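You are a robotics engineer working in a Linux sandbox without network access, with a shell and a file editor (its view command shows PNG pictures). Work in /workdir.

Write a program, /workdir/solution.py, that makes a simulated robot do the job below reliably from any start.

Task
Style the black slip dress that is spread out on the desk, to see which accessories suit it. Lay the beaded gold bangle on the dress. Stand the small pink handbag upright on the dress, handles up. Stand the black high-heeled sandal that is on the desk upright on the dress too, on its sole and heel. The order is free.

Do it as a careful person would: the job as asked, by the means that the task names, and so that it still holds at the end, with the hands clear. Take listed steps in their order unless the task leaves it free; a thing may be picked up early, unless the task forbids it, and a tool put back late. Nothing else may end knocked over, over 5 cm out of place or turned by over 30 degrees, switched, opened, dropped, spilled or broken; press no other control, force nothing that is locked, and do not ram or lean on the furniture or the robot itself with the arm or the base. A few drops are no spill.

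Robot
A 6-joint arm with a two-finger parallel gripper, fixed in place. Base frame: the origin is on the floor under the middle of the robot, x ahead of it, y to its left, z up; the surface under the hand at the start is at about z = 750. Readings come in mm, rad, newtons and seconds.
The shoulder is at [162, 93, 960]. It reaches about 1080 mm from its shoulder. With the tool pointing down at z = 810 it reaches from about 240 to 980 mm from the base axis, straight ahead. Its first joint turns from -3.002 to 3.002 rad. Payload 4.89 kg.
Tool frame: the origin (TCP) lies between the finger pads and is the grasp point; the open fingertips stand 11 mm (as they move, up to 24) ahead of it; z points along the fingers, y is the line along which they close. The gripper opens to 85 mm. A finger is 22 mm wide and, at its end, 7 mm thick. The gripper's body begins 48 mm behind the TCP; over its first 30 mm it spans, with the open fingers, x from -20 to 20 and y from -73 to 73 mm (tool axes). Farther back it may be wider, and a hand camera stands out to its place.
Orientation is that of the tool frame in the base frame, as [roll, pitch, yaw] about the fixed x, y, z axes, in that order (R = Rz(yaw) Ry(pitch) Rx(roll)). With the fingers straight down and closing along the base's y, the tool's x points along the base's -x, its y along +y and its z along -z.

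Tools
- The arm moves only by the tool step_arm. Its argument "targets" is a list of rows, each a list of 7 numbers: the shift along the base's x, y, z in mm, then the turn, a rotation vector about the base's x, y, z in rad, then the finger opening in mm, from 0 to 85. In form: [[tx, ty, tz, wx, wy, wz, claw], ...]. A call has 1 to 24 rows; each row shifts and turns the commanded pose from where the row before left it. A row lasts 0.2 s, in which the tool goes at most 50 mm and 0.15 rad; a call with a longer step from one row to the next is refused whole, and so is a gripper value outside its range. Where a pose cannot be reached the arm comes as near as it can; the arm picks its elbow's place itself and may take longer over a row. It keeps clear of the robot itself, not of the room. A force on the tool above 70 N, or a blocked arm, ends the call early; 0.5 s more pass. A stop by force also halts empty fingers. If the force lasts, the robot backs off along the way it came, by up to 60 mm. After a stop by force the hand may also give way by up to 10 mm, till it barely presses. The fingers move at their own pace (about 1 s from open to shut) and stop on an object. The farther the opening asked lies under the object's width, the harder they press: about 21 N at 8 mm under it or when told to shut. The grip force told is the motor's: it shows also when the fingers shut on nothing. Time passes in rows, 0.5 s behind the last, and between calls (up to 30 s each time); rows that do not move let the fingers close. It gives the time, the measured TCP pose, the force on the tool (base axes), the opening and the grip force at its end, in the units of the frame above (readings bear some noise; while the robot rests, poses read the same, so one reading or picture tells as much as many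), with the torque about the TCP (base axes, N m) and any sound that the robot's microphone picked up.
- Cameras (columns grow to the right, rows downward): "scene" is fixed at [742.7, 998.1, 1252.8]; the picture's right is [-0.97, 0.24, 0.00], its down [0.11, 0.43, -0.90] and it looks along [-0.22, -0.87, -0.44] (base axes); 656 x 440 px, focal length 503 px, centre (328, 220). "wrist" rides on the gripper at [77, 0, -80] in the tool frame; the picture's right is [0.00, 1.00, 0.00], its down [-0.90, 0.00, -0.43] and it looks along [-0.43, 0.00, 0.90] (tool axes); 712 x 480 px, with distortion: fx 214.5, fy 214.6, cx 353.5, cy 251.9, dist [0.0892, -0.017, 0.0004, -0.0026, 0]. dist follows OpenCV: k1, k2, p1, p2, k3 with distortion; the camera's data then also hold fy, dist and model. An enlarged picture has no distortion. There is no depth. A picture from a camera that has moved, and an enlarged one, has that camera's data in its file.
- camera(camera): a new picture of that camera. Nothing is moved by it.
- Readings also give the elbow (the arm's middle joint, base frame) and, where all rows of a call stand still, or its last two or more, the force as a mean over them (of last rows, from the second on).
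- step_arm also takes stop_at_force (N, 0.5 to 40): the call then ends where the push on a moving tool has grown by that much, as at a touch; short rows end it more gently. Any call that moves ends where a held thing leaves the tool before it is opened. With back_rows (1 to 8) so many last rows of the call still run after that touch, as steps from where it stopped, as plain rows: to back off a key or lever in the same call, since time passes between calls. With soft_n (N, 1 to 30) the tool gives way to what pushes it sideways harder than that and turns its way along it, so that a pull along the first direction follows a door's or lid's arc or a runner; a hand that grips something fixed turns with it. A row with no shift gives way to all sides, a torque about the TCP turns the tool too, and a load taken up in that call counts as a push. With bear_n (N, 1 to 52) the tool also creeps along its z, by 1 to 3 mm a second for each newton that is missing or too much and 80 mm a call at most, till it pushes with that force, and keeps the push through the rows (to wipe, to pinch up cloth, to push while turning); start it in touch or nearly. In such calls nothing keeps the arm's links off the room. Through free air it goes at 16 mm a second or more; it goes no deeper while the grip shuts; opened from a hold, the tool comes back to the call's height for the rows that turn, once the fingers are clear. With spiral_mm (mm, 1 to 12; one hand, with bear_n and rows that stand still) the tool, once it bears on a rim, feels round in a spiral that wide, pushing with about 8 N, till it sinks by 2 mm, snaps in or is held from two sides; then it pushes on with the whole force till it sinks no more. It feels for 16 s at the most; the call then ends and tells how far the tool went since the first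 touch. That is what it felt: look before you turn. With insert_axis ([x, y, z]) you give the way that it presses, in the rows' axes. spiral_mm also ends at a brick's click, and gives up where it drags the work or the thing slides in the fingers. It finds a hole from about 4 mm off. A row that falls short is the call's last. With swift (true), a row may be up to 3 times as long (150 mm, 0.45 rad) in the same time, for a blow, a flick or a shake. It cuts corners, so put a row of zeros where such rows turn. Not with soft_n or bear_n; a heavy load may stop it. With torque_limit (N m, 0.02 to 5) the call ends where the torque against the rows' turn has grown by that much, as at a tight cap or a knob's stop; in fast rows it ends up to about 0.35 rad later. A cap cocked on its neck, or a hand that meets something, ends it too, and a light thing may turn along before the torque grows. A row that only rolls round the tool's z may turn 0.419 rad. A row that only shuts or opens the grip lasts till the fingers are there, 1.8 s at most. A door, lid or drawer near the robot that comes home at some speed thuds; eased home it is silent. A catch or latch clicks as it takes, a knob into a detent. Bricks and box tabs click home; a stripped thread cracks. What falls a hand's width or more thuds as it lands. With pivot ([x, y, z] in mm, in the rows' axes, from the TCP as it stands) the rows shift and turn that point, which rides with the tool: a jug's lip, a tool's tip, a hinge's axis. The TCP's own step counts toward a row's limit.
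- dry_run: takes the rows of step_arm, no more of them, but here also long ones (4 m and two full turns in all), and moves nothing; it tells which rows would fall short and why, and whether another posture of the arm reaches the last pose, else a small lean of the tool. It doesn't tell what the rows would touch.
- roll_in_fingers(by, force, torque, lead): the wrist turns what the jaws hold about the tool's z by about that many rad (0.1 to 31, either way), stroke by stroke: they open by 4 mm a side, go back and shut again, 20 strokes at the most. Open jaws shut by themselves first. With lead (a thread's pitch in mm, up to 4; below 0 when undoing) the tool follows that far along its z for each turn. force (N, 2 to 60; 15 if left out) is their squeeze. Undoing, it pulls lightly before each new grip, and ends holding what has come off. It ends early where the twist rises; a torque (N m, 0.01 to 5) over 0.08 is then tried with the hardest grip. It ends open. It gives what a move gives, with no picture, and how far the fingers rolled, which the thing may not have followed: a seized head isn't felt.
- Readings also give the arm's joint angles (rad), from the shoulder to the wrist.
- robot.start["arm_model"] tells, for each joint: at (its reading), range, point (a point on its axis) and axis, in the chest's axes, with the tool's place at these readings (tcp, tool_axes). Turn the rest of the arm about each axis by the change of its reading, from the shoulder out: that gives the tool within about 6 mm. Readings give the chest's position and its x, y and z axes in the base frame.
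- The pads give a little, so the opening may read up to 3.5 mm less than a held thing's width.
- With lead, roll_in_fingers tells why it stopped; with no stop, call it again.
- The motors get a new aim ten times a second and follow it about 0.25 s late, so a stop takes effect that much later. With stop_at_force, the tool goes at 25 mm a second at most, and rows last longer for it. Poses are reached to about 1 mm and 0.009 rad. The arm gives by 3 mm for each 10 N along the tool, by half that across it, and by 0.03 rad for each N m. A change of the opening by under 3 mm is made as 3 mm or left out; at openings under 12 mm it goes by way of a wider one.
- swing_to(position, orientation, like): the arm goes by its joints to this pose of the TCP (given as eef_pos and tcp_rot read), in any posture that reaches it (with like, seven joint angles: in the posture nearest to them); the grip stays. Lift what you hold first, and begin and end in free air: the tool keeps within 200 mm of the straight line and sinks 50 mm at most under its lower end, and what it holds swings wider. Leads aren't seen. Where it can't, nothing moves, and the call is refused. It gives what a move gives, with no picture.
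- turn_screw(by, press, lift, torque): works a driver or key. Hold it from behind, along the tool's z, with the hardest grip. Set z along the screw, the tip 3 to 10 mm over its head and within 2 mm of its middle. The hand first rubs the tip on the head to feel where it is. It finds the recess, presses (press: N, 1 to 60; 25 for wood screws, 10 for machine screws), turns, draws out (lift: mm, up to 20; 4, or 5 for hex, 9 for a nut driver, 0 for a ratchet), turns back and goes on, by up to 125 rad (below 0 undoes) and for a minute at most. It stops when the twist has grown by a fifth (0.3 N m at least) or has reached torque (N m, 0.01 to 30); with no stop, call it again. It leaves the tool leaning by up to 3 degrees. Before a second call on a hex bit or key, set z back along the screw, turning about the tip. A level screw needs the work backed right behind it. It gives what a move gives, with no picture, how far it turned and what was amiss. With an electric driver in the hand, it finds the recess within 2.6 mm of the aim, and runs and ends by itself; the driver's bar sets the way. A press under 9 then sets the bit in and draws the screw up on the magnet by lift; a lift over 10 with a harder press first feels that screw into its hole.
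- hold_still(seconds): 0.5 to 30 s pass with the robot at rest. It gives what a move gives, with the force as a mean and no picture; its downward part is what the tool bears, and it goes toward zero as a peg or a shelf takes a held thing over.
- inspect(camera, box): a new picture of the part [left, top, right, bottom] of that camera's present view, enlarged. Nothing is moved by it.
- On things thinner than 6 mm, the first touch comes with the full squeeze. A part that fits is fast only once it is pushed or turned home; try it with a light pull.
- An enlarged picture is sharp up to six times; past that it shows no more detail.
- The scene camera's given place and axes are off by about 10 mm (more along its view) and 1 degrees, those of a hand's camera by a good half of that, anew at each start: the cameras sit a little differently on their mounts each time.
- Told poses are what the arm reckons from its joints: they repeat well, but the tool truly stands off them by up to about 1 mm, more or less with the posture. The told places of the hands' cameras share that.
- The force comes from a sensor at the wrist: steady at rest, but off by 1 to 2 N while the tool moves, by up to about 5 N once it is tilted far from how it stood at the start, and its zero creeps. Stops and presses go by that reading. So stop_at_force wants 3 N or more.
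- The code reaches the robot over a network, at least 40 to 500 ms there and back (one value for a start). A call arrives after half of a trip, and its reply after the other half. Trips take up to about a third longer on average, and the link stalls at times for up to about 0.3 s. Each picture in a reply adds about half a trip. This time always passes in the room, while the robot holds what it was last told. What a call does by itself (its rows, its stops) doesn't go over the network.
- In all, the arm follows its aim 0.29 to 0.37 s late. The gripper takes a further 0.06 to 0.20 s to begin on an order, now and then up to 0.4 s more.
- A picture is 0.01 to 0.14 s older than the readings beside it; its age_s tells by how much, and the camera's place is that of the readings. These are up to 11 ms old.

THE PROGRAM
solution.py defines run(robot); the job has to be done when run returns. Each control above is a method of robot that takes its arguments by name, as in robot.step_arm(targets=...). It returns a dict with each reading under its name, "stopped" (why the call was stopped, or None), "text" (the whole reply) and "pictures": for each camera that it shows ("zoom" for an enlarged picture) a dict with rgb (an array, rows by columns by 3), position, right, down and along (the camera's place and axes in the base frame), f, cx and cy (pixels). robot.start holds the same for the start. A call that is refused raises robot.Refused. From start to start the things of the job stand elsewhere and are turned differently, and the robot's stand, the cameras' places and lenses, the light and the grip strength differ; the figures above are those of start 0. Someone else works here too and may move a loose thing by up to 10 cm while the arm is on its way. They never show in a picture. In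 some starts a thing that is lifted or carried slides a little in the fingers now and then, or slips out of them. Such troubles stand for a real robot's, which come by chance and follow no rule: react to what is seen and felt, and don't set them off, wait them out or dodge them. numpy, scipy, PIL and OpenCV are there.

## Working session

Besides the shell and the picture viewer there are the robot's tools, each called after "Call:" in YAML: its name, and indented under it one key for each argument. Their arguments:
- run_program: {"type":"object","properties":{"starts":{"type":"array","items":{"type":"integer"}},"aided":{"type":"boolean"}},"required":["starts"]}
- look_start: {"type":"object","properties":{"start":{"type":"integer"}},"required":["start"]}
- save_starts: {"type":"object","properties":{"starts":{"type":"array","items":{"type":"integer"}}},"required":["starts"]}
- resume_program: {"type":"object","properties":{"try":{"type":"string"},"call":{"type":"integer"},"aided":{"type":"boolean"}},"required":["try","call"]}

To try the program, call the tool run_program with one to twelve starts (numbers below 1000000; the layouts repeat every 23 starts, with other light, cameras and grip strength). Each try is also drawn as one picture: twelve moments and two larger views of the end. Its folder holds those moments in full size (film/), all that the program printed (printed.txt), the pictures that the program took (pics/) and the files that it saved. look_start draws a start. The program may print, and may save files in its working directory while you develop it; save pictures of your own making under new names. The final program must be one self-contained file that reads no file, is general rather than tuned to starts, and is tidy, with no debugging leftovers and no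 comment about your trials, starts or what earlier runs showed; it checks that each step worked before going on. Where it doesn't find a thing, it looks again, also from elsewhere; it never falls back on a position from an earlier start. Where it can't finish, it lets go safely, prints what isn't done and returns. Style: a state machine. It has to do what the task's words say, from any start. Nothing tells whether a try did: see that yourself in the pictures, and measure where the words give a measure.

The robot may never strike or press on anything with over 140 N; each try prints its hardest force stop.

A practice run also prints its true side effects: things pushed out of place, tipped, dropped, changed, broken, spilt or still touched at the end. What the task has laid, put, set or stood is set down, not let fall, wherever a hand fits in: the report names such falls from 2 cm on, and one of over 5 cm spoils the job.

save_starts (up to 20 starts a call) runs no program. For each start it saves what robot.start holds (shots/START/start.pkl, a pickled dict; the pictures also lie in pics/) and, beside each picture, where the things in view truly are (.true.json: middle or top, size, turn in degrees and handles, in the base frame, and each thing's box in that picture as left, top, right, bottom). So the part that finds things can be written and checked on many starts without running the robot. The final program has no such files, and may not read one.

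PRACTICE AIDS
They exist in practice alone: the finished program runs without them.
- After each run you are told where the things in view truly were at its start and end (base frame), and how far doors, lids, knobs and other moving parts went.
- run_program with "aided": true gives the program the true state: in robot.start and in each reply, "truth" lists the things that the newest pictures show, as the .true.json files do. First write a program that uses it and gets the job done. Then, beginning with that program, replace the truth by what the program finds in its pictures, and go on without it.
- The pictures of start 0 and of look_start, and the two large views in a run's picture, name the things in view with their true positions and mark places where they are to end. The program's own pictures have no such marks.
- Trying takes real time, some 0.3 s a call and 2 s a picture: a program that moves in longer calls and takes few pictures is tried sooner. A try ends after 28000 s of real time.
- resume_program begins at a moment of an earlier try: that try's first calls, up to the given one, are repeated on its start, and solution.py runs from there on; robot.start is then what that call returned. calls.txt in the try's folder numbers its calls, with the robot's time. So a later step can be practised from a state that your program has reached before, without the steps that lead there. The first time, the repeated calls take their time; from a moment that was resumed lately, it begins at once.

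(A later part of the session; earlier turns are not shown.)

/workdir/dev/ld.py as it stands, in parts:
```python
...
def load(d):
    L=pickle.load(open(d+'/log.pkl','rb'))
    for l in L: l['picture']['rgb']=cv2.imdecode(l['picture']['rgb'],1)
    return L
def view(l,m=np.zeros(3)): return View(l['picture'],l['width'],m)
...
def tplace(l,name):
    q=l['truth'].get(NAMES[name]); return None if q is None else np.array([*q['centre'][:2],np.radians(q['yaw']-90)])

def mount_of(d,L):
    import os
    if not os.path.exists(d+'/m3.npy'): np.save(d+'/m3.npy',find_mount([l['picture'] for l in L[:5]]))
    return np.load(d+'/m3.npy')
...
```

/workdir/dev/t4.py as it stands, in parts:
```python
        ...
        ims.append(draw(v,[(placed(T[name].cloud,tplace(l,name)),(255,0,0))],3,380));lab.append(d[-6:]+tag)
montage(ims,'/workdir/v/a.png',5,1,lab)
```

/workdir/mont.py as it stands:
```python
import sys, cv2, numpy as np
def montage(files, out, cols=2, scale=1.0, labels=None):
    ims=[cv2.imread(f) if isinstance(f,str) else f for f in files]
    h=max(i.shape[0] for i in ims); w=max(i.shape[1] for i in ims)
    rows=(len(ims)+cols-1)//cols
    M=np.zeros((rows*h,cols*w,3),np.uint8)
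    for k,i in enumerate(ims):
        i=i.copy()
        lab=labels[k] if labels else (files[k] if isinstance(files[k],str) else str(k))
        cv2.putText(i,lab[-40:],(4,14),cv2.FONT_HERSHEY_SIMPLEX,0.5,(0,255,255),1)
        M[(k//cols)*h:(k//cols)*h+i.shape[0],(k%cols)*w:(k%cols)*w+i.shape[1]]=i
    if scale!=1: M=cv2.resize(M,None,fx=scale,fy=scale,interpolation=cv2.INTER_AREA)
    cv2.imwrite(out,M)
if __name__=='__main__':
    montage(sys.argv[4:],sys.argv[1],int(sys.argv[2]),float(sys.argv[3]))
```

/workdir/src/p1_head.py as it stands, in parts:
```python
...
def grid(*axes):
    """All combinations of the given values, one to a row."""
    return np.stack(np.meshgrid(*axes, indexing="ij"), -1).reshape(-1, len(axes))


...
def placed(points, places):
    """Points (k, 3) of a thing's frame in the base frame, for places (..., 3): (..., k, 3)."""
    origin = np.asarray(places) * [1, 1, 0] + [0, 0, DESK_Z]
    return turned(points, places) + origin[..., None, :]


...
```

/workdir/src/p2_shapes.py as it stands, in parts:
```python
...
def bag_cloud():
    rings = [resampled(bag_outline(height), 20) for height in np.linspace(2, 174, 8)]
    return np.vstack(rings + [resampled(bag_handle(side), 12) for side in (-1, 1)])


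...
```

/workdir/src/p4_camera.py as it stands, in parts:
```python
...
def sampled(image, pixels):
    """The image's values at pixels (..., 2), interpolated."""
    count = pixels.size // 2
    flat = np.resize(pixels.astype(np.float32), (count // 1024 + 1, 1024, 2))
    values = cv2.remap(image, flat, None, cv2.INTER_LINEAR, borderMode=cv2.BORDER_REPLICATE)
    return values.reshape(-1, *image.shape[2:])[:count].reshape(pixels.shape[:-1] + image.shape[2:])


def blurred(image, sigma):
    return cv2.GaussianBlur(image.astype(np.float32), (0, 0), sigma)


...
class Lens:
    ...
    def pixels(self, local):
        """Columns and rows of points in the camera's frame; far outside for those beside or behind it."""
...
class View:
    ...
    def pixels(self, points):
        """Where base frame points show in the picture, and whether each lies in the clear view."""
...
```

```bash
cd /workdir; cat dev/job_aided.py dev/ld.py dev/mont.py 2>/dev/null; ls runs/007_start28 runs/007_start28/film
```

```text
import pickle
NAMES = {'handbag': 'small handbag', 'sandal': 'black evening sandal', 'bangle': 'beaded bangle'}
np.set_printoptions(precision=1, suppress=True, linewidth=200)

def run(robot):
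    arm = Arm(robot); things = things_of_the_job(); log = []; mount = np.zeros(3); out = open('out.txt', 'w')
    def note(*a): print(*a, file=out)
    def say(tag):
        o = arm.reading
        (print if o['stopped'] and tag != 'down' else note)(tag, 't', o['time_s'], 'p', o['eef_pos'], 'F', o['force'], 'w', o['gripper_width'], 'gf', o['grip_force'], o['stopped'] or '', o.get('sound', ''))
    def look(tag):
        o = robot.camera(camera='wrist')
        T = {t['name']: t for t in o['truth']}
        for t in things:
            if NAMES[t.name] in T:
                q = T[NAMES[t.name]]; p = np.array([*q['centre'][:2], np.radians(q['yaw'] - 90)])
                if t.place is not None and np.linalg.norm(p[:2] - t.place[:2]) > 3 and not tag.startswith(('held', 'left')): print('   ', tag, t.name, 'now', q['centre'], q['yaw'], q['tilt'], 'was', t.place[:2], 't', arm.reading['time_s'])
                if tag.startswith('held') and t.name in tag: (print if q['tilt'] > 7 else note)('   ', tag, q['centre'], q['yaw'], q['tilt'], q['foot_top_z'])
                t.place = p
        log.append(dict(tag=tag, picture=o['pictures']['wrist'], truth=T, width=arm.width, pose=arm.pose))
        return View(o['pictures']['wrist'], arm.width, mount)
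    def travel(p):
        if not arm.follow(plan_travel(arm.pose, p)): say('TRAVEL FAILED'); print(p)
    try:
        views = []
        for p in (SURVEY_POSES if arm.pose[1] < 0 else SURVEY_POSES[::-1]):
            travel(p); views.append(look('survey'))
        mount = find_mount([l['picture'] for l in log]); note('mount', mount)
        views = [View(l['picture'], 85, mount) for l in log]
        dress = Dress(views); note('dress', dress.cells.min(0), dress.cells.max(0), dress.depth.max())
        for thing in things:
          for attempt in range(3):
            others = lambda: obstacles_of([t for t in things if t is not thing])
            travel(viewpoint(thing.place, 0)); look('before ' + thing.name)
            g = plan_grasp(thing, others(), arm.pose[3]); arm.opening = thing.opening
            h = backed_off(g, thing.rise)
            travel(within_reach(raised(h, max(TRAVEL_Z - h[2], 70)))); look('high ' + thing.name)
            for k in range(3):
                g = plan_grasp(thing, others(), arm.pose[3]); before = thing.place
                arm.follow([backed_off(g, thing.rise)], mm=30); look('hover ' + thing.name)
                if np.linalg.norm(before - thing.place) < 3: break
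                arm.follow([raised(arm.pose, 80)])
            arm.follow([g], mm=6, touch=6); say('at'); look('at ' + thing.name)
            f0 = arm.upward_force()
            arm.set_jaws(0); say('shut')
            start = raised(arm.pose, CARRY_LIFT)
            ok = arm.follow([start], mm=8); note('   weight', f0 - arm.upward_force()); say('lifted'); look('held ' + thing.name)
            if ok:
                for spot in plan_spots(thing, dress, others(), g[3])[:200:10]:
                    way = plan_carry(thing, start, raised(spot, start[2] - spot[2]), others())
                    if way: break
                note('   way', way[0][:2], way[1][:2], np.degrees([start[3], way[0][3], way[1][3]]))
                ok = arm.follow(way, mm=22, rad=0.08); note('   weight', f0 - arm.upward_force()); say('carried'); look('held ' + thing.name)
            if ok:
                arm.follow([raised(spot, -6)], mm=1.5, touch=thing.weight * 0.6 + 3); note('   push', arm.upward_force() - f0, 'above', arm.pose[2] - spot[2]); say('down'); look('held ' + thing.name)
            arm.set_jaws(thing.opening)
            arm.follow([backed_off(arm.pose, thing.rise)], mm=20); look('left ' + thing.name)
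            arm.opening = OPEN
            for a in (-130, 130): travel(viewpoint(thing.place, a)); look('after ' + thing.name)
            note('   margin', thing.name, dress.margin(placed(thing.cloud, thing.place)), log[-1]['truth'].get(NAMES[thing.name], {}).get('tilt'))
            if ok: break
    finally:
        for l in log: l['picture']['rgb'] = cv2.imencode('.png', l['picture']['rgb'])[1]
        pickle.dump(log, open('log.pkl', 'wb'))
import pickle,glob,sys,time,numpy as np,cv2
sys.path.insert(0,'/workdir')
from mont import montage
import types
M=types.ModuleType('M'); sys.modules['M']=M
exec(''.join(open(f).read() for f in sorted(glob.glob('/workdir/src/p[1-6]*.py'))),M.__dict__)
globals().update({k:v for k,v in M.__dict__.items() if not k.startswith('__')})
np.set_printoptions(precision=1,suppress=True,linewidth=200)
NAMES = {'handbag': 'small handbag', 'sandal': 'black evening sandal', 'bangle': 'beaded bangle'}
def load(d):
    L=pickle.load(open(d+'/log.pkl','rb'))
    for l in L: l['picture']['rgb']=cv2.imdecode(l['picture']['rgb'],1)
    return L
def view(l,m=np.zeros(3)): return View(l['picture'],l['width'],m)
def fm(m): return str(m[:3].round(1).tolist())+str(np.degrees(m[3:]).round(2).tolist())
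def tplace(l,name):
    q=l['truth'].get(NAMES[name]); return None if q is None else np.array([*q['centre'][:2],np.radians(q['yaw']-90)])

def mount_of(d,L):
    import os
    if not os.path.exists(d+'/m3.npy'): np.save(d+'/m3.npy',find_mount([l['picture'] for l in L[:5]]))
    return np.load(d+'/m3.npy')
def draw(v,clouds,k=1,crop=None,size=None):
    im=cv2.resize(v.rgb[...,::-1],None,fx=k,fy=k,interpolation=cv2.INTER_CUBIC)
    e=cv2.resize(v.clear.astype(np.uint8),None,fx=k,fy=k,interpolation=cv2.INTER_NEAREST)>0
    im[e^ndimage.binary_erosion(e)]=(0,255,0)
    allp=[]
    for P,col in clouds:
        uv,ok=v.pixels(P)
        for p in uv[ok]: cv2.circle(im,tuple(np.round(((p+0.5)*k-0.5)*16).astype(int)),16,col,-1,cv2.LINE_AA,4)
        allp.append(uv[ok])
    if crop:
        a=np.vstack(allp)*k
        if len(a):
            c=(a.min(0)+a.max(0))/2;s=int((a.max(0)-a.min(0)).max()+30*k)
            im=cv2.getRectSubPix(im,(s,s),tuple(map(float,c)))
        im=cv2.resize(im,(crop,crop),interpolation=cv2.INTER_AREA)
    return im
runs/007_start28:
calls.txt
film
film.png
log.pkl
out.txt
pics
printed.txt
solution.py

runs/007_start28/film:
00_0s.png
01_7s.png
02_15s.png
03_27s.png
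04_34s.png
05_40s.png
06_48s.png
07_57s.png
08_65s.png
09_77s.png
10_84s.png
11_88s.png
```

```bash
cd /workdir; for s in 25 28 30 32; do echo "== $s"; cat runs/007_start$s/out.txt | cut -c1-220; done
```

```text
== 25
mount [-1.5 -6.5 -3.8]
dress [ 725. -395.] [1180.  415.] 220.0
at t 31.2 p [611.7, -346.3, 991.3] F [0.6, -0.4, 0.1] w 85.2 gf 0.1  
shut t 36.0 p [611.9, -346.2, 991.6] F [1.3, 0.1, 0.3] w 54.4 gf 32.8  
   weight 4.7
lifted t 39.5 p [612.5, -346.0, 1023.1] F [0.3, 0.2, -4.5] w 54.4 gf 33.3  
    held handbag [613.0, -347.0, 907.0] -161.0 1 [780.0, 1034.0]
   way [ 743.5 -250.6] [ 875. -155.] [109.2 109.1 109. ]
   weight 0.4
carried t 44.2 p [692.0, -287.8, 1023.8] F [0.3, -0.3, -0.2] w 0.0 gf 27.8  
    held handbag [626.0, -310.0, 876.0] -163.0 0 [750.0, 1002.0]
   margin handbag 0.0 0
at t 72.2 p [625.9, -310.5, 990.6] F [0.4, -0.2, -0.3] w 85.2 gf 0.0  
shut t 77.0 p [625.9, -310.6, 990.8] F [0.3, -0.4, -0.1] w 54.4 gf 32.6  
   weight 4.6
lifted t 80.4 p [626.2, -310.4, 1022.5] F [0.5, 0.3, -4.8] w 54.4 gf 33.0  
    held handbag [626.0, -311.0, 907.0] -163.0 1 [780.0, 1034.0]
   way [ 743.  -232.8] [ 860. -155.] [107.2 107.1 107. ]
   weight 4.3999999999999995
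carried t 87.1 p [860.0, -154.7, 1022.5] F [0.5, -0.3, -4.6] w 54.0 gf 31.2  
    held handbag [861.0, -159.0, 906.0] -163.0 1 [778.0, 1034.0]
   push -2.1999999999999997 above 4.600000000000023
down t 95.1 p [860.2, -155.4, 995.6] F [1.1, 0.2, -2.4] w 54.0 gf 31.3  
    held handbag [862.0, -159.0, 879.0] -163.0 1 [752.0, 1006.0]
   margin handbag 71.01890489327047 0
at t 122.3 p [626.6, 94.3, 799.4] F [1.2, 2.6, 0.2] w 84.8 gf 0.0  
shut t 127.4 p [626.5, 94.2, 799.4] F [1.1, 2.4, 1.0] w 56.8 gf 33.3  
   weight 3.1
lifted t 130.9 p [626.5, 94.2, 831.7] F [1.5, 2.0, -2.9] w 56.8 gf 33.3  
    held sandal [595.0, 88.0, 865.0] -80.0 0 [782.0, 949.0]
   way [789.1  99.9] [951.7 105.6] [189.7 174.9 160. ]
   weight 1.1
carried t 137.9 p [950.4, 105.4, 832.2] F [-0.3, 0.5, -0.9] w 55.6 gf 33.2  
    held sandal [895.0, 123.0, 834.0] -108.0 1 [750.0, 919.0]
   push -0.30000000000000004 above 32.10000000000002
down t 141.9 p [950.6, 104.7, 832.1] F [-0.5, 0.1, -0.1] w 55.6 gf 33.3  
    held sandal [895.0, 123.0, 834.0] -108.0 1 [750.0, 919.0]
   margin sandal 26.66213896236833 1
at t 167.8 p [560.3, 268.2, 776.5] F [0.2, 0.1, 0.1] w 48.0 gf 0.0  
shut t 172.2 p [560.3, 268.2, 776.6] F [0.1, -0.1, -0.1] w 15.6 gf 34.0  
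   weight 0.6
lifted t 175.6 p [560.2, 268.3, 808.2] F [0.8, 0.1, -0.5] w 15.6 gf 34.2  
    held bangle [555.0, 238.0, 787.0] -100.0 0 [780.0, 794.0]
   way [727.9 297.1] [895.5 326. ] [170. 170. 170.]
   weight 0.7999999999999999
carried t 182.3 p [895.4, 325.7, 808.7] F [0.4, 0.4, -0.7] w 15.6 gf 33.6  
    held bangle [890.0, 296.0, 786.0] -100.0 4 [775.0, 796.0]
   push -0.1 above 4.100000000000023
down t 189.8 p [895.4, 325.9, 780.1] F [0.0, 0.5, 0.0] w 15.6 gf 34.1  
    held bangle [890.0, 296.0, 760.0] -100.0 1 [752.0, 768.0]
   margin bangle 50.106637812141635 6
== 28
mount [  5.1  -4.  -12.2]
dress [ 725. -355.] [1175.  450.] 215.0
at t 23.4 p [673.9, -373.9, 990.0] F [0.1, 0.1, -0.2] w 85.2 gf 0.1  
shut t 26.7 p [674.0, -373.9, 990.4] F [0.3, 0.0, 0.0] w 54.4 gf 30.3  
   weight 4.7
lifted t 29.4 p [674.1, -373.8, 1022.3] F [-0.2, 0.0, -4.4] w 54.4 gf 30.5  
    held handbag [674.0, -372.0, 907.0] -1.0 1 [780.0, 1035.0]
   way [ 759.5 -236.9] [ 845. -100.] [269. 269. 269.]
   weight 4.6
carried t 34.9 p [845.6, -100.3, 1022.4] F [-0.2, -0.1, -4.3] w 54.0 gf 28.9  
    held handbag [845.0, -96.0, 905.0] -1.0 1 [778.0, 1033.0]
   push -2.1999999999999997 above 4.899999999999977
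down t 41.1 p [845.7, -100.3, 995.9] F [-0.2, 1.0, -1.9] w 54.0 gf 29.9  
    held handbag [845.0, -97.0, 879.0] -1.0 1 [752.0, 1005.0]
   margin handbag 73.0707816151979 0
at t 64.8 p [530.2, -138.5, 800.2] F [-0.7, -0.9, -1.3] w 85.2 gf 0.0  
shut t 68.2 p [530.2, -138.3, 800.4] F [-1.7, -0.7, 1.9] w 56.8 gf 30.4  
   weight 2.5999999999999996
lifted t 70.8 p [530.3, -138.4, 831.5] F [-1.0, -0.6, -3.8] w 56.8 gf 30.4  
    held sandal [556.0, -118.0, 865.0] 127.0 0 [781.0, 948.0]
   way [728.1 132.1] [926.  122.5] [36.7 36.7 97. ]
   weight -2.3
carried t 74.7 p [615.9, -20.2, 834.5] F [-0.9, 0.1, 1.1] w 8.4 gf 31.2  
   margin sandal 0.0 87
== 30
mount [ 3.6 -2.5  5. ]
dress [ 725. -400.] [1185.  420.] 220.05681084665386
at t 21.2 p [560.5, -445.2, 990.5] F [0.5, -0.2, 0.0] w 85.1 gf 0.1  
shut t 24.8 p [560.4, -445.3, 990.8] F [0.7, -0.3, 0.4] w 54.4 gf 25.5  
   weight 0.2
lifted t 28.0 p [560.0, -445.8, 1022.9] F [-0.3, 0.1, -0.5] w 0.0 gf 20.8  
    held handbag [557.0, -443.0, 876.0] -101.0 0 [750.0, 1002.0]
   margin handbag 0.0 0
at t 46.4 p [557.8, -442.7, 991.3] F [0.3, -0.1, 0.2] w 85.1 gf 0.1  
shut t 50.0 p [557.8, -442.9, 991.7] F [0.4, -0.8, 0.4] w 54.4 gf 25.7  
   weight 5.1
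lifted t 52.7 p [557.5, -443.1, 1022.9] F [0.3, -0.2, -4.5] w 54.4 gf 26.0  
    held handbag [560.0, -444.0, 907.0] -101.0 2 [777.0, 1036.0]
   way [ 716.4 -293.9] [ 875. -145.] [169.3 154.2 139. ]
   weight 4.3
carried t 59.2 p [875.5, -145.0, 1024.2] F [-0.1, 0.0, -3.7] w 54.0 gf 23.9  
    held handbag [881.0, -149.0, 906.0] -131.0 2 [776.0, 1036.0]
   push -4.0 above 7.399999999999977
down t 65.6 p [875.5, -145.6, 998.4] F [0.8, -0.6, -3.4] w 54.0 gf 24.2  
    held handbag [879.0, -149.0, 880.0] -131.0 1 [752.0, 1008.0]
   margin handbag 56.88412111328829 0
at t 88.2 p [615.0, 16.1, 799.4] F [0.8, -0.2, -0.1] w 85.1 gf 0.0  
shut t 91.8 p [615.0, 16.4, 799.6] F [-0.1, -0.5, 2.5] w 57.0 gf 25.9  
   weight 2.4000000000000004
lifted t 94.5 p [614.5, 16.4, 831.0] F [0.5, -0.9, -2.7] w 57.0 gf 25.4  
    held sandal [625.0, 48.0, 864.0] 160.0 1 [780.0, 948.0]
   way [752.1  46.7] [889.1  77. ] [69.6 77.3 85. ]
   weight 1.8
carried t 100.0 p [889.7, 76.8, 831.7] F [0.1, -0.4, -2.1] w 57.0 gf 25.7  
    held sandal [891.0, 110.0, 865.0] 175.0 0 [781.0, 949.0]
   push 0.19999999999999998 above 2.1000000000000227
down t 106.9 p [889.9, 76.8, 802.1] F [-0.3, -1.5, -0.1] w 57.0 gf 25.8  
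    held sandal [892.0, 110.0, 836.0] 175.0 0 [752.0, 919.0]
   margin sandal 102.32951616625336 0
at t 128.2 p [487.4, 348.4, 774.9] F [0.0, -0.2, -0.2] w 48.1 gf 0.0  
shut t 131.4 p [487.4, 348.4, 775.1] F [-0.1, 0.0, -0.3] w 15.5 gf 25.3  
   weight 0.6000000000000001
lifted t 134.1 p [486.7, 348.2, 807.3] F [0.0, -0.1, -0.8] w 15.5 gf 25.8  
    held bangle [485.0, 318.0, 788.0] -93.0 0 [780.0, 795.0]
   way [682.  349.9] [876.6 351.5] [177.2 177.1 177. ]
   weight -0.7
carried t 140.1 p [876.8, 351.6, 807.1] F [0.4, -0.3, 0.5] w 15.5 gf 26.2  
    held bangle [875.0, 322.0, 787.0] -93.0 2 [778.0, 796.0]
   push 1.7 above 0.7999999999999545
down t 146.9 p [876.7, 351.7, 776.8] F [0.3, 0.2, 1.5] w 15.5 gf 26.1  
    held bangle [875.0, 322.0, 758.0] -93.0 0 [750.0, 765.0]
   margin bangle 28.89022978965926 0
== 32
mount [ 6.6 -3.6 -0.5]
dress [ 625. -455.] [1090.  355.] 220.2271554554524
at t 19.7 p [433.6, -321.0, 991.0] F [0.0, 0.5, 0.3] w 85.1 gf 0.0  
shut t 22.9 p [433.4, -320.9, 991.4] F [-0.4, 0.5, 0.3] w 54.0 gf 32.4  
   weight 4.5
lifted t 25.5 p [433.6, -321.1, 1022.7] F [0.2, 0.0, -4.2] w 54.0 gf 33.0  
    held handbag [431.0, -323.0, 907.0] 151.0 1 [779.0, 1035.0]
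   way [ 626.7 -267.9] [ 820. -215.] [240.9 240.9 241. ]
   weight 4.6
carried t 31.7 p [818.9, -214.9, 1024.0] F [-0.1, 0.0, -4.3] w 54.0 gf 32.2  
    held handbag [816.0, -219.0, 908.0] 151.0 3 [778.0, 1038.0]
   push -2.3 above 3.7999999999999545
down t 38.2 p [819.0, -215.2, 994.8] F [-0.6, -0.5, -2.0] w 54.0 gf 32.4  
    held handbag [818.0, -216.0, 879.0] 151.0 1 [752.0, 1006.0]
   margin handbag 114.02088542846435 0
at t 61.5 p [458.0, -56.0, 800.2] F [0.4, 0.5, -0.2] w 85.1 gf 0.1  
shut t 64.8 p [458.1, -55.9, 800.4] F [0.0, 0.8, 0.4] w 57.0 gf 32.3  
   weight 2.3000000000000003
lifted t 67.3 p [457.6, -55.7, 832.0] F [0.3, 0.6, -2.6] w 57.0 gf 31.9  
    held sandal [491.0, -54.0, 865.0] 92.0 1 [781.0, 949.0]
   way [618.1 -10. ] [778.1  35.8] [ 1.7 16.9 32. ]
   weight -0.09999999999999998
carried t 72.1 p [696.1, 12.1, 832.1] F [-0.1, 0.5, -0.2] w 0.0 gf 23.1  
    held sandal [685.0, 12.0, 835.0] 110.0 1 [750.0, 920.0]
   margin sandal 0.0 1
at t 97.8 p [654.6, -0.4, 799.6] F [0.1, 0.3, -0.1] w 85.1 gf 0.1  
shut t 101.0 p [654.6, -0.2, 799.9] F [0.1, 0.7, 0.2] w 57.0 gf 32.0  
   weight 2.3
lifted t 103.5 p [654.9, -1.0, 831.8] F [0.1, 0.5, -2.5] w 57.0 gf 32.7  
    held sandal [685.0, 11.0, 867.0] 110.0 1 [781.0, 952.0]
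   way [716.9  17.1] [779.1  34.4] [20.  27.5 35. ]
   weight 2.0
carried t 107.1 p [779.1, 35.0, 831.9] F [-0.7, -0.1, -2.2] w 57.0 gf 32.2  
    held sandal [805.0, 54.0, 867.0] 125.0 1 [781.0, 953.0]
   push -0.2 above 1.0
down t 113.5 p [779.0, 35.2, 801.0] F [0.4, 0.0, -0.4] w 57.0 gf 32.2  
    held sandal [805.0, 55.0, 836.0] 125.0 0 [752.0, 920.0]
   margin sandal 60.51596763014528 0
at t 135.0 p [463.8, 344.8, 775.6] F [-0.2, -0.2, -0.3] w 48.1 gf 0.1  
shut t 137.8 p [463.8, 344.6, 775.7] F [0.1, 0.0, -0.2] w 11.1 gf 33.2  
   weight 0.30000000000000004
lifted t 140.3 p [463.5, 344.9, 807.6] F [-0.5, 0.1, -0.4] w 11.1 gf 32.5  
    held bangle [463.0, 315.0, 788.0] 111.0 0 [780.0, 795.0]
   way [619.7 298. ] [775.5 251.5] [179. 179. 179.]
   weight 0.1
carried t 145.4 p [775.9, 251.7, 807.3] F [-0.3, 0.2, -0.2] w 11.1 gf 32.9  
    held bangle [775.0, 222.0, 786.0] 112.0 4 [775.0, 797.0]
   push 1.3 above 1.2000000000000455
down t 151.7 p [776.1, 252.1, 777.2] F [-0.2, 0.0, 1.2] w 11.1 gf 32.4  
    held bangle [776.0, 222.0, 758.0] 112.0 0 [750.0, 765.0]
   margin bangle 58.16153879082434 0
```

View /workdir/runs/007_start28/film.png

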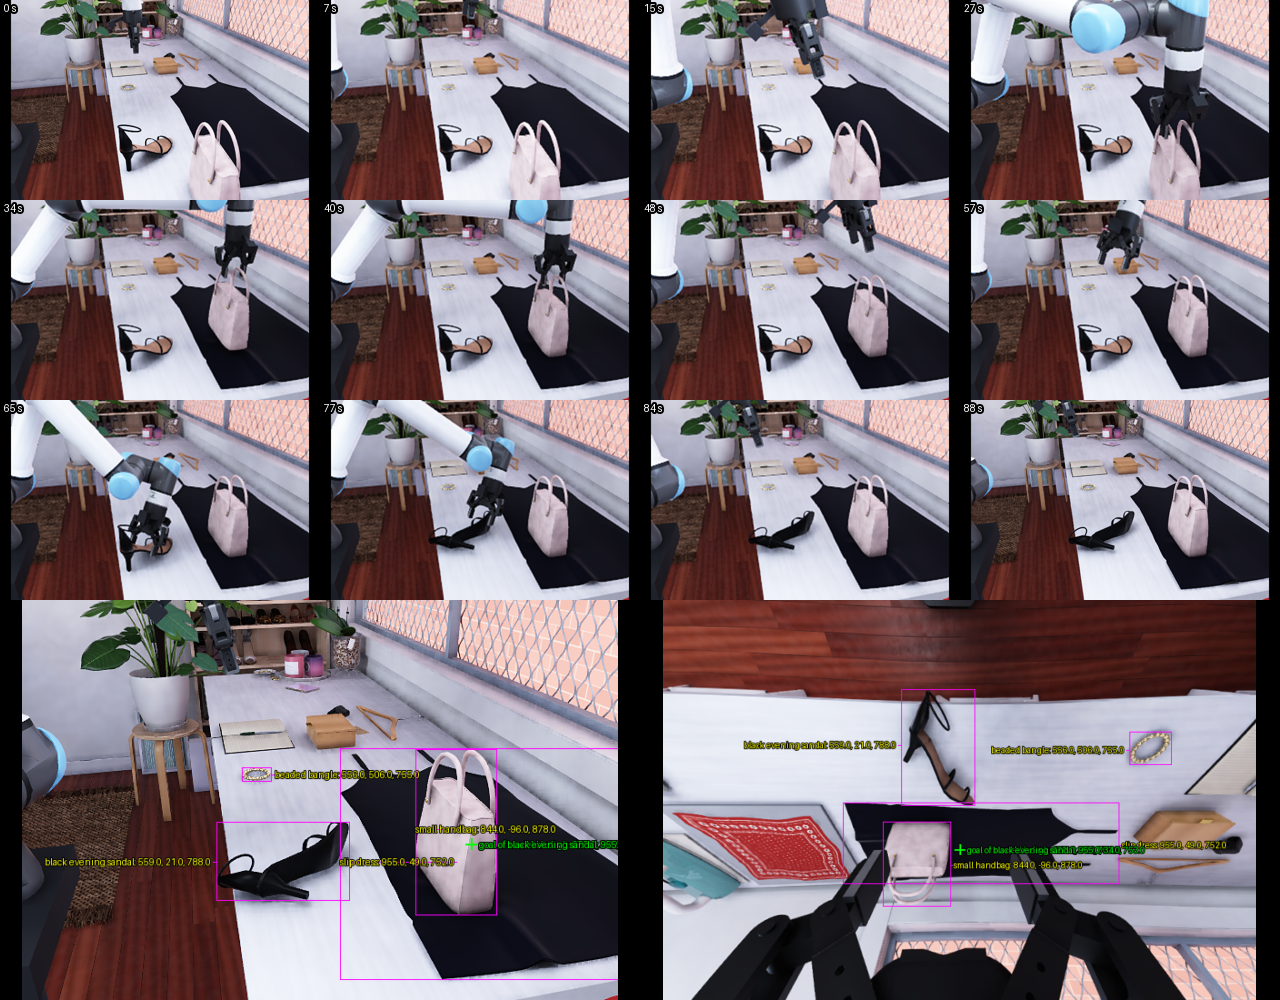

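```bash
cd /workdir/dev; cat > t5.py <<'E'
from ld import *
D=sorted(glob.glob('/workdir/runs/005_start*'))+sorted(glob.glob('/workdir/runs/007_start*'))
tiles=[]
for d in D:
    L=load(d); m=mount_of(d,L)
    for tag in ('high handbag',):
        l=[l for l in L if l['tag']==tag][0]
        v=view(l,m); P=placed(bag_cloud(),tplace(l,'handbag'))
        uv,ok=v.pixels(P); c=(uv.min(0)+uv.max(0))/2
        im=cv2.getRectSubPix(v.rgb[...,::-1].copy(),(256,256),tuple(map(float,c)))
        cv2.putText(im,d[-7:],(2,12),0,0.45,(0,0,255),1); tiles.append(im)
cv2.imwrite('/workdir/v/a.png',np.vstack([np.hstack(tiles[i:i+6]) for i in range(0,18,6)]))
tiles=[]
for d in D:
    L=load(d); m=mount_of(d,L)
    best=None
    for l in L:
        if l['tag']!='survey' or tplace(l,'handbag') is None: continue
        v=view(l,m); P=placed(bag_cloud(),tplace(l,'handbag'))
        uv,ok=v.pixels(P)
        sc=ok.mean()-np.linalg.norm(v.position[:2]-P.mean(0)[:2])/2000
        if best is None or sc>best[0]: best=(sc,v,uv)
    _,v,uv=best;c=(uv.min(0)+uv.max(0))/2
    im=cv2.getRectSubPix(v.rgb[...,::-1].copy(),(256,256),tuple(map(float,c)))
    cv2.putText(im,d[-7:],(2,12),0,0.45,(0,0,255),1); tiles.append(im)
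cv2.imwrite('/workdir/v/b.png',np.vstack([np.hstack(tiles[i:i+6]) for i in range(0,18,6)]))
E
python3 t5.py
```

```text
(no output)
```

View /workdir/v/a.png

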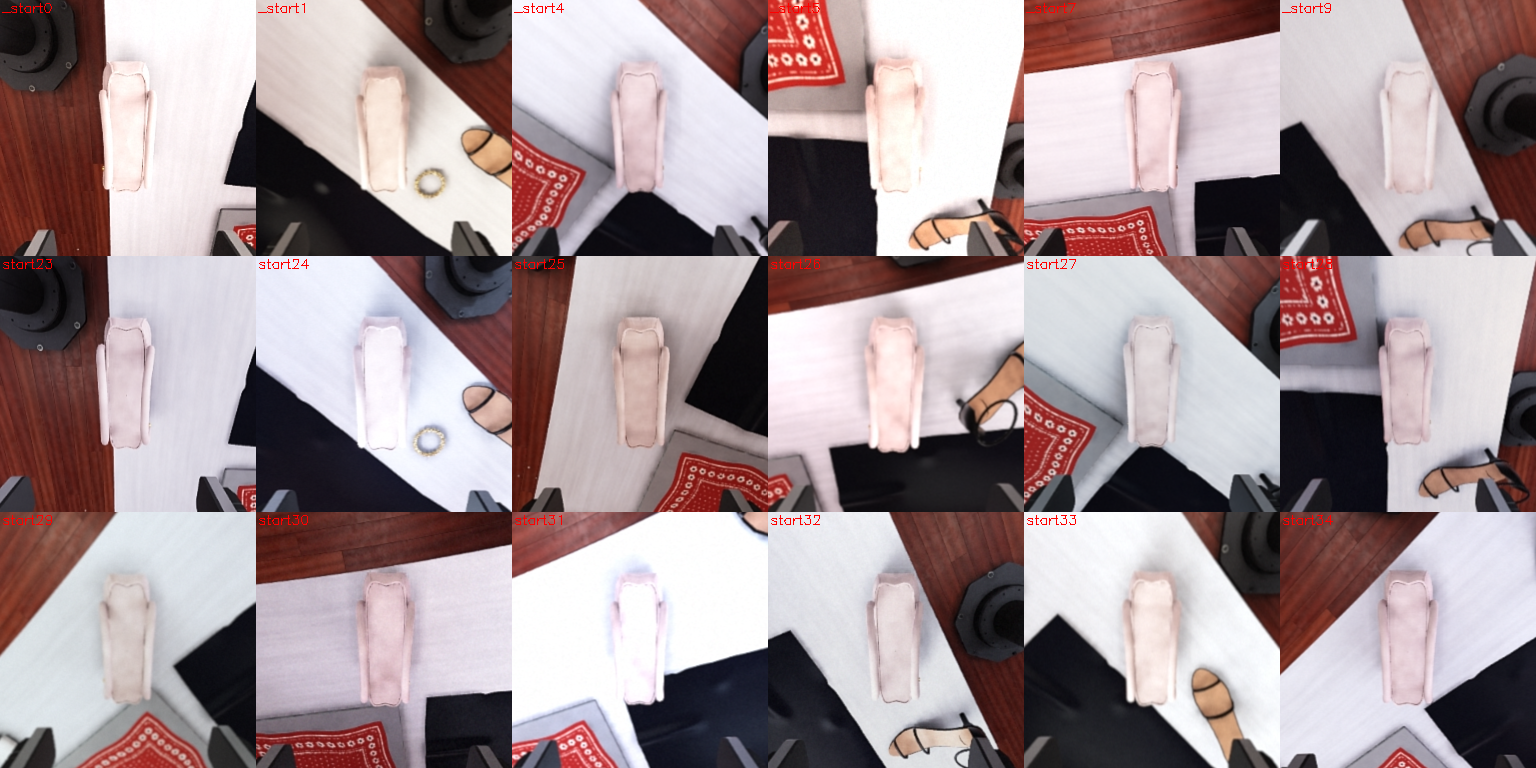

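View /workdir/v/b.png

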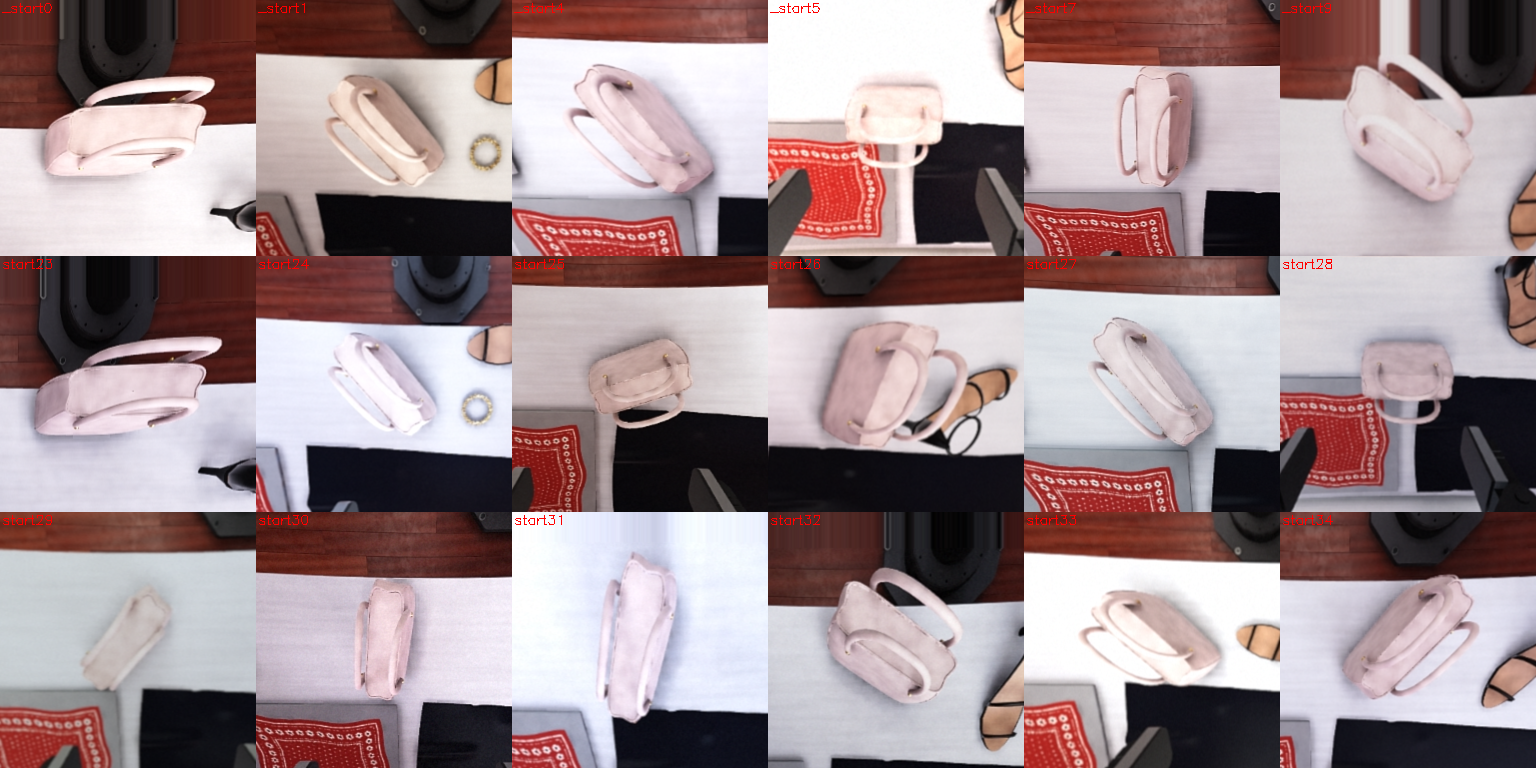

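```bash
cd /workdir/dev; cat > t6.py <<'E'
from ld import *
D=sorted(glob.glob('/workdir/runs/005_start*'))+sorted(glob.glob('/workdir/runs/007_start*'))
def feats(v):
    lg=np.log(blurred(v.rgb,1.0)+8)
    a=lg[...,0]-lg[...,1]; b=lg[...,1]-lg[...,2]; Lum=lg.mean(2)
    cells=grid(np.arange(430,720,6.),np.arange(-450,600,6.),[750])
    uv,ok=v.pixels(cells); c=sampled(lg,uv[ok])
    c=c[(c.min(1)>np.percentile(c.min(1),90)-0.35)]
    w=np.median(c,0); a0=np.median(c[:,0]-c[:,1]); b0=np.median(c[:,1]-c[:,2])
    return a-a0,b-b0,Lum-w.mean(),(a0,b0,np.exp(w)-8)
for name,tag in (('a','high handbag'),('b','survey')):
  tiles=[]
  for d in D:
    L=load(d); m=mount_of(d,L)
    best=None
    for l in L:
        if l['tag']!=tag or tplace(l,'handbag') is None: continue
        v=view(l,m); P=placed(bag_cloud(),tplace(l,'handbag'))
        uv,ok=v.pixels(P)
        sc=ok.mean()-np.linalg.norm(v.position[:2]-P.mean(0)[:2])/2000
        if best is None or sc>best[0]: best=(sc,v,uv,ok)
    _,v,uv,ok=best;c=(uv.min(0)+uv.max(0))/2
    a,b,Lm,w=feats(v)
    print(d[-7:],np.round(w[:2],3).tolist(),w[2],[np.percentile(sampled(x,uv[ok]),[15,50,85]).round(2).tolist() for x in (a,b,Lm)])
    f=np.clip(128+a*1200,0,255).astype(np.uint8)
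    im=cv2.cvtColor(cv2.getRectSubPix(f,(256,256),tuple(map(float,c))),cv2.COLOR_GRAY2BGR)
    cv2.putText(im,d[-7:],(2,12),0,0.45,(0,0,255),1); tiles.append(im)
  cv2.imwrite(f'/workdir/v/{name}.png',np.vstack([np.hstack(tiles[i:i+6]) for i in range(0,18,6)]))
E
python3 t6.py | sed 's/\([0-9]\.[0-9][0-9][0-9]\)[0-9]*/\1/g'
```

```text
_start0 [0.028, -0.004] [252.6 244.4 245.3] [[-0.01, 0.04, 0.11], [0.01, 0.02, 0.03], [-0.18, -0.04, 0.01]]
_start1 [0.043, 0.019] [236.3 226.4 218.4] [[0.01, 0.06, 0.12], [0.01, 0.04, 0.05], [-0.31, -0.12, 0.05]]
_start4 [0.028, -0.075] [204.  194.6 213.5] [[0.06, 0.08, 0.11], [0.03, 0.05, 0.05], [-0.09, 0.02, 0.08]]
_start5 [0.001, 0.001] [254.3 254.1 254. ] [[0.0, 0.07, 0.19], [0.02, 0.04, 0.05], [-0.18, -0.07, -0.01]]
_start7 [0.050, -0.035] [228.1 216.5 224.2] [[0.04, 0.07, 0.13], [0.02, 0.03, 0.04], [-0.17, -0.02, 0.05]]
_start9 [0.045, -0.021] [213.6 203.8 208.3] [[-0.01, 0.01, 0.04], [0.01, 0.02, 0.02], [-0.01, 0.05, 0.1]]
start23 [0.014, -0.046] [220.2 216.3 227.1] [[0.03, 0.06, 0.09], [-0.0, 0.01, 0.02], [-0.1, -0.03, 0.03]]
start24 [-0.007, -0.048] [235.5 237.  250.2] [[0.01, 0.04, 0.06], [-0.04, -0.0, 0.04], [-0.16, -0.04, 0.05]]
start25 [0.052, -0.006] [208.6 194.3 195.3] [[0.06, 0.09, 0.13], [0.03, 0.04, 0.05], [-0.18, -0.08, -0.01]]
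start26 [0.032, -0.017] [239.6 230.7 234. ] [[0.02, 0.1, 0.13], [0.02, 0.03, 0.03], [-0.17, -0.05, 0.04]]
start27 [-0.016, -0.029] [208.6 211.4 218.4] [[0.05, 0.06, 0.08], [0.0, 0.01, 0.02], [-0.1, -0.03, 0.03]]
start28 [0.019, -0.030] [214.1 207.5 215.4] [[0.05, 0.08, 0.11], [-0.01, 0.0, 0.01], [-0.17, -0.07, 0.01]]
start29 [-0.025, -0.027] [216.9 222.2 228.7] [[0.06, 0.08, 0.11], [0.03, 0.04, 0.05], [-0.2, -0.1, -0.05]]
start30 [0.027, -0.043] [210.8 204.6 214.6] [[0.09, 0.13, 0.15], [-0.01, 0.0, 0.02], [-0.31, -0.2, -0.06]]
start31 [-0.0, -0.0] [254.3 254.4 254.4] [[0.0, 0.03, 0.08], [-0.08, -0.03, -0.0], [-0.12, -0.02, 0.0]]
start32 [-0.003, -0.014] [221.2 221.2 224.8] [[0.05, 0.09, 0.13], [-0.02, -0.0, 0.01], [-0.28, -0.16, -0.02]]
start33 [-0.001, -0.009] [245.8 244.6 247.8] [[0.05, 0.1, 0.13], [0.02, 0.03, 0.04], [-0.27, -0.16, -0.02]]
start34 [0.007, -0.054] [226.6 222.9 236.7] [[0.08, 0.11, 0.14], [0.01, 0.01, 0.02], [-0.29, -0.11, -0.03]]
_start0 [0.023, -0.007] [247.6 240.8 242.2] [[0.02, 0.07, 0.16], [0.0, 0.01, 0.03], [-0.29, -0.04, 0.01]]
_start1 [0.032, 0.023] [231.7 223.6 217.1] [[0.04, 0.11, 0.16], [0.03, 0.04, 0.06], [-0.41, -0.21, 0.01]]
_start4 [0.035, -0.082] [206.1 197.7 216.2] [[0.05, 0.09, 0.14], [0.02, 0.04, 0.07], [-0.23, -0.03, 0.11]]
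_start5 [0.0, 0.0] [254.3 254.2 254.2] [[0.03, 0.07, 0.13], [0.02, 0.04, 0.05], [-0.23, -0.06, -0.03]]
_start7 [0.050, -0.039] [204.8 194.5 202.4] [[0.03, 0.09, 0.24], [0.01, 0.03, 0.04], [-0.4, -0.04, 0.1]]
_start9 [0.045, -0.027] [211.4 201.2 206.6] [[0.0, 0.04, 0.09], [-0.0, 0.02, 0.03], [-0.08, 0.0, 0.06]]
start23 [0.013, -0.054] [223.1 219.4 232.4] [[0.07, 0.11, 0.19], [-0.02, 0.01, 0.02], [-0.78, -0.13, 0.02]]
start24 [-0.006, -0.057] [233.4 234.8 249.9] [[0.02, 0.04, 0.07], [-0.03, 0.01, 0.04], [-0.15, -0.04, 0.05]]
start25 [0.023, -0.007] [226.4 220.8 222.3] [[0.11, 0.14, 0.16], [0.03, 0.04, 0.05], [-0.35, -0.26, -0.17]]
start26 [0.043, -0.014] [222.7 214.8 217.8] [[0.06, 0.13, 0.16], [-0.01, 0.01, 0.02], [-0.33, -0.18, -0.01]]
start27 [-0.007, -0.045] [202.2 202.5 212.4] [[0.05, 0.07, 0.11], [0.0, 0.02, 0.04], [-0.25, -0.08, 0.06]]
start28 [0.017, -0.046] [201.2 197.2 207.6] [[0.09, 0.1, 0.11], [-0.0, 0.01, 0.01], [-0.29, -0.13, -0.08]]
start29 [-0.027, -0.029] [198.4 203.6 210.3] [[0.05, 0.07, 0.09], [0.03, 0.03, 0.05], [-0.14, -0.09, -0.02]]
start30 [0.023, -0.041] [243.2 237.  248.2] [[0.1, 0.14, 0.15], [-0.02, -0.0, 0.01], [-0.32, -0.2, -0.12]]
start31 [-0.021, -0.070] [228.  231.5 249.1] [[0.06, 0.08, 0.11], [-0.03, -0.01, 0.01], [-0.19, -0.05, 0.01]]
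start32 [-0.004, -0.030] [207.3 207.1 213.9] [[0.06, 0.1, 0.13], [-0.01, 0.01, 0.02], [-0.17, -0.05, 0.02]]
start33 [0.0, -0.0] [254.4 254.4 254.4] [[0.01, 0.08, 0.14], [0.0, 0.02, 0.02], [-0.34, -0.14, -0.01]]
start34 [0.006, -0.057] [224.5 221.8 235.9] [[0.09, 0.13, 0.16], [-0.01, 0.02, 0.03], [-0.35, -0.25, -0.07]]
```

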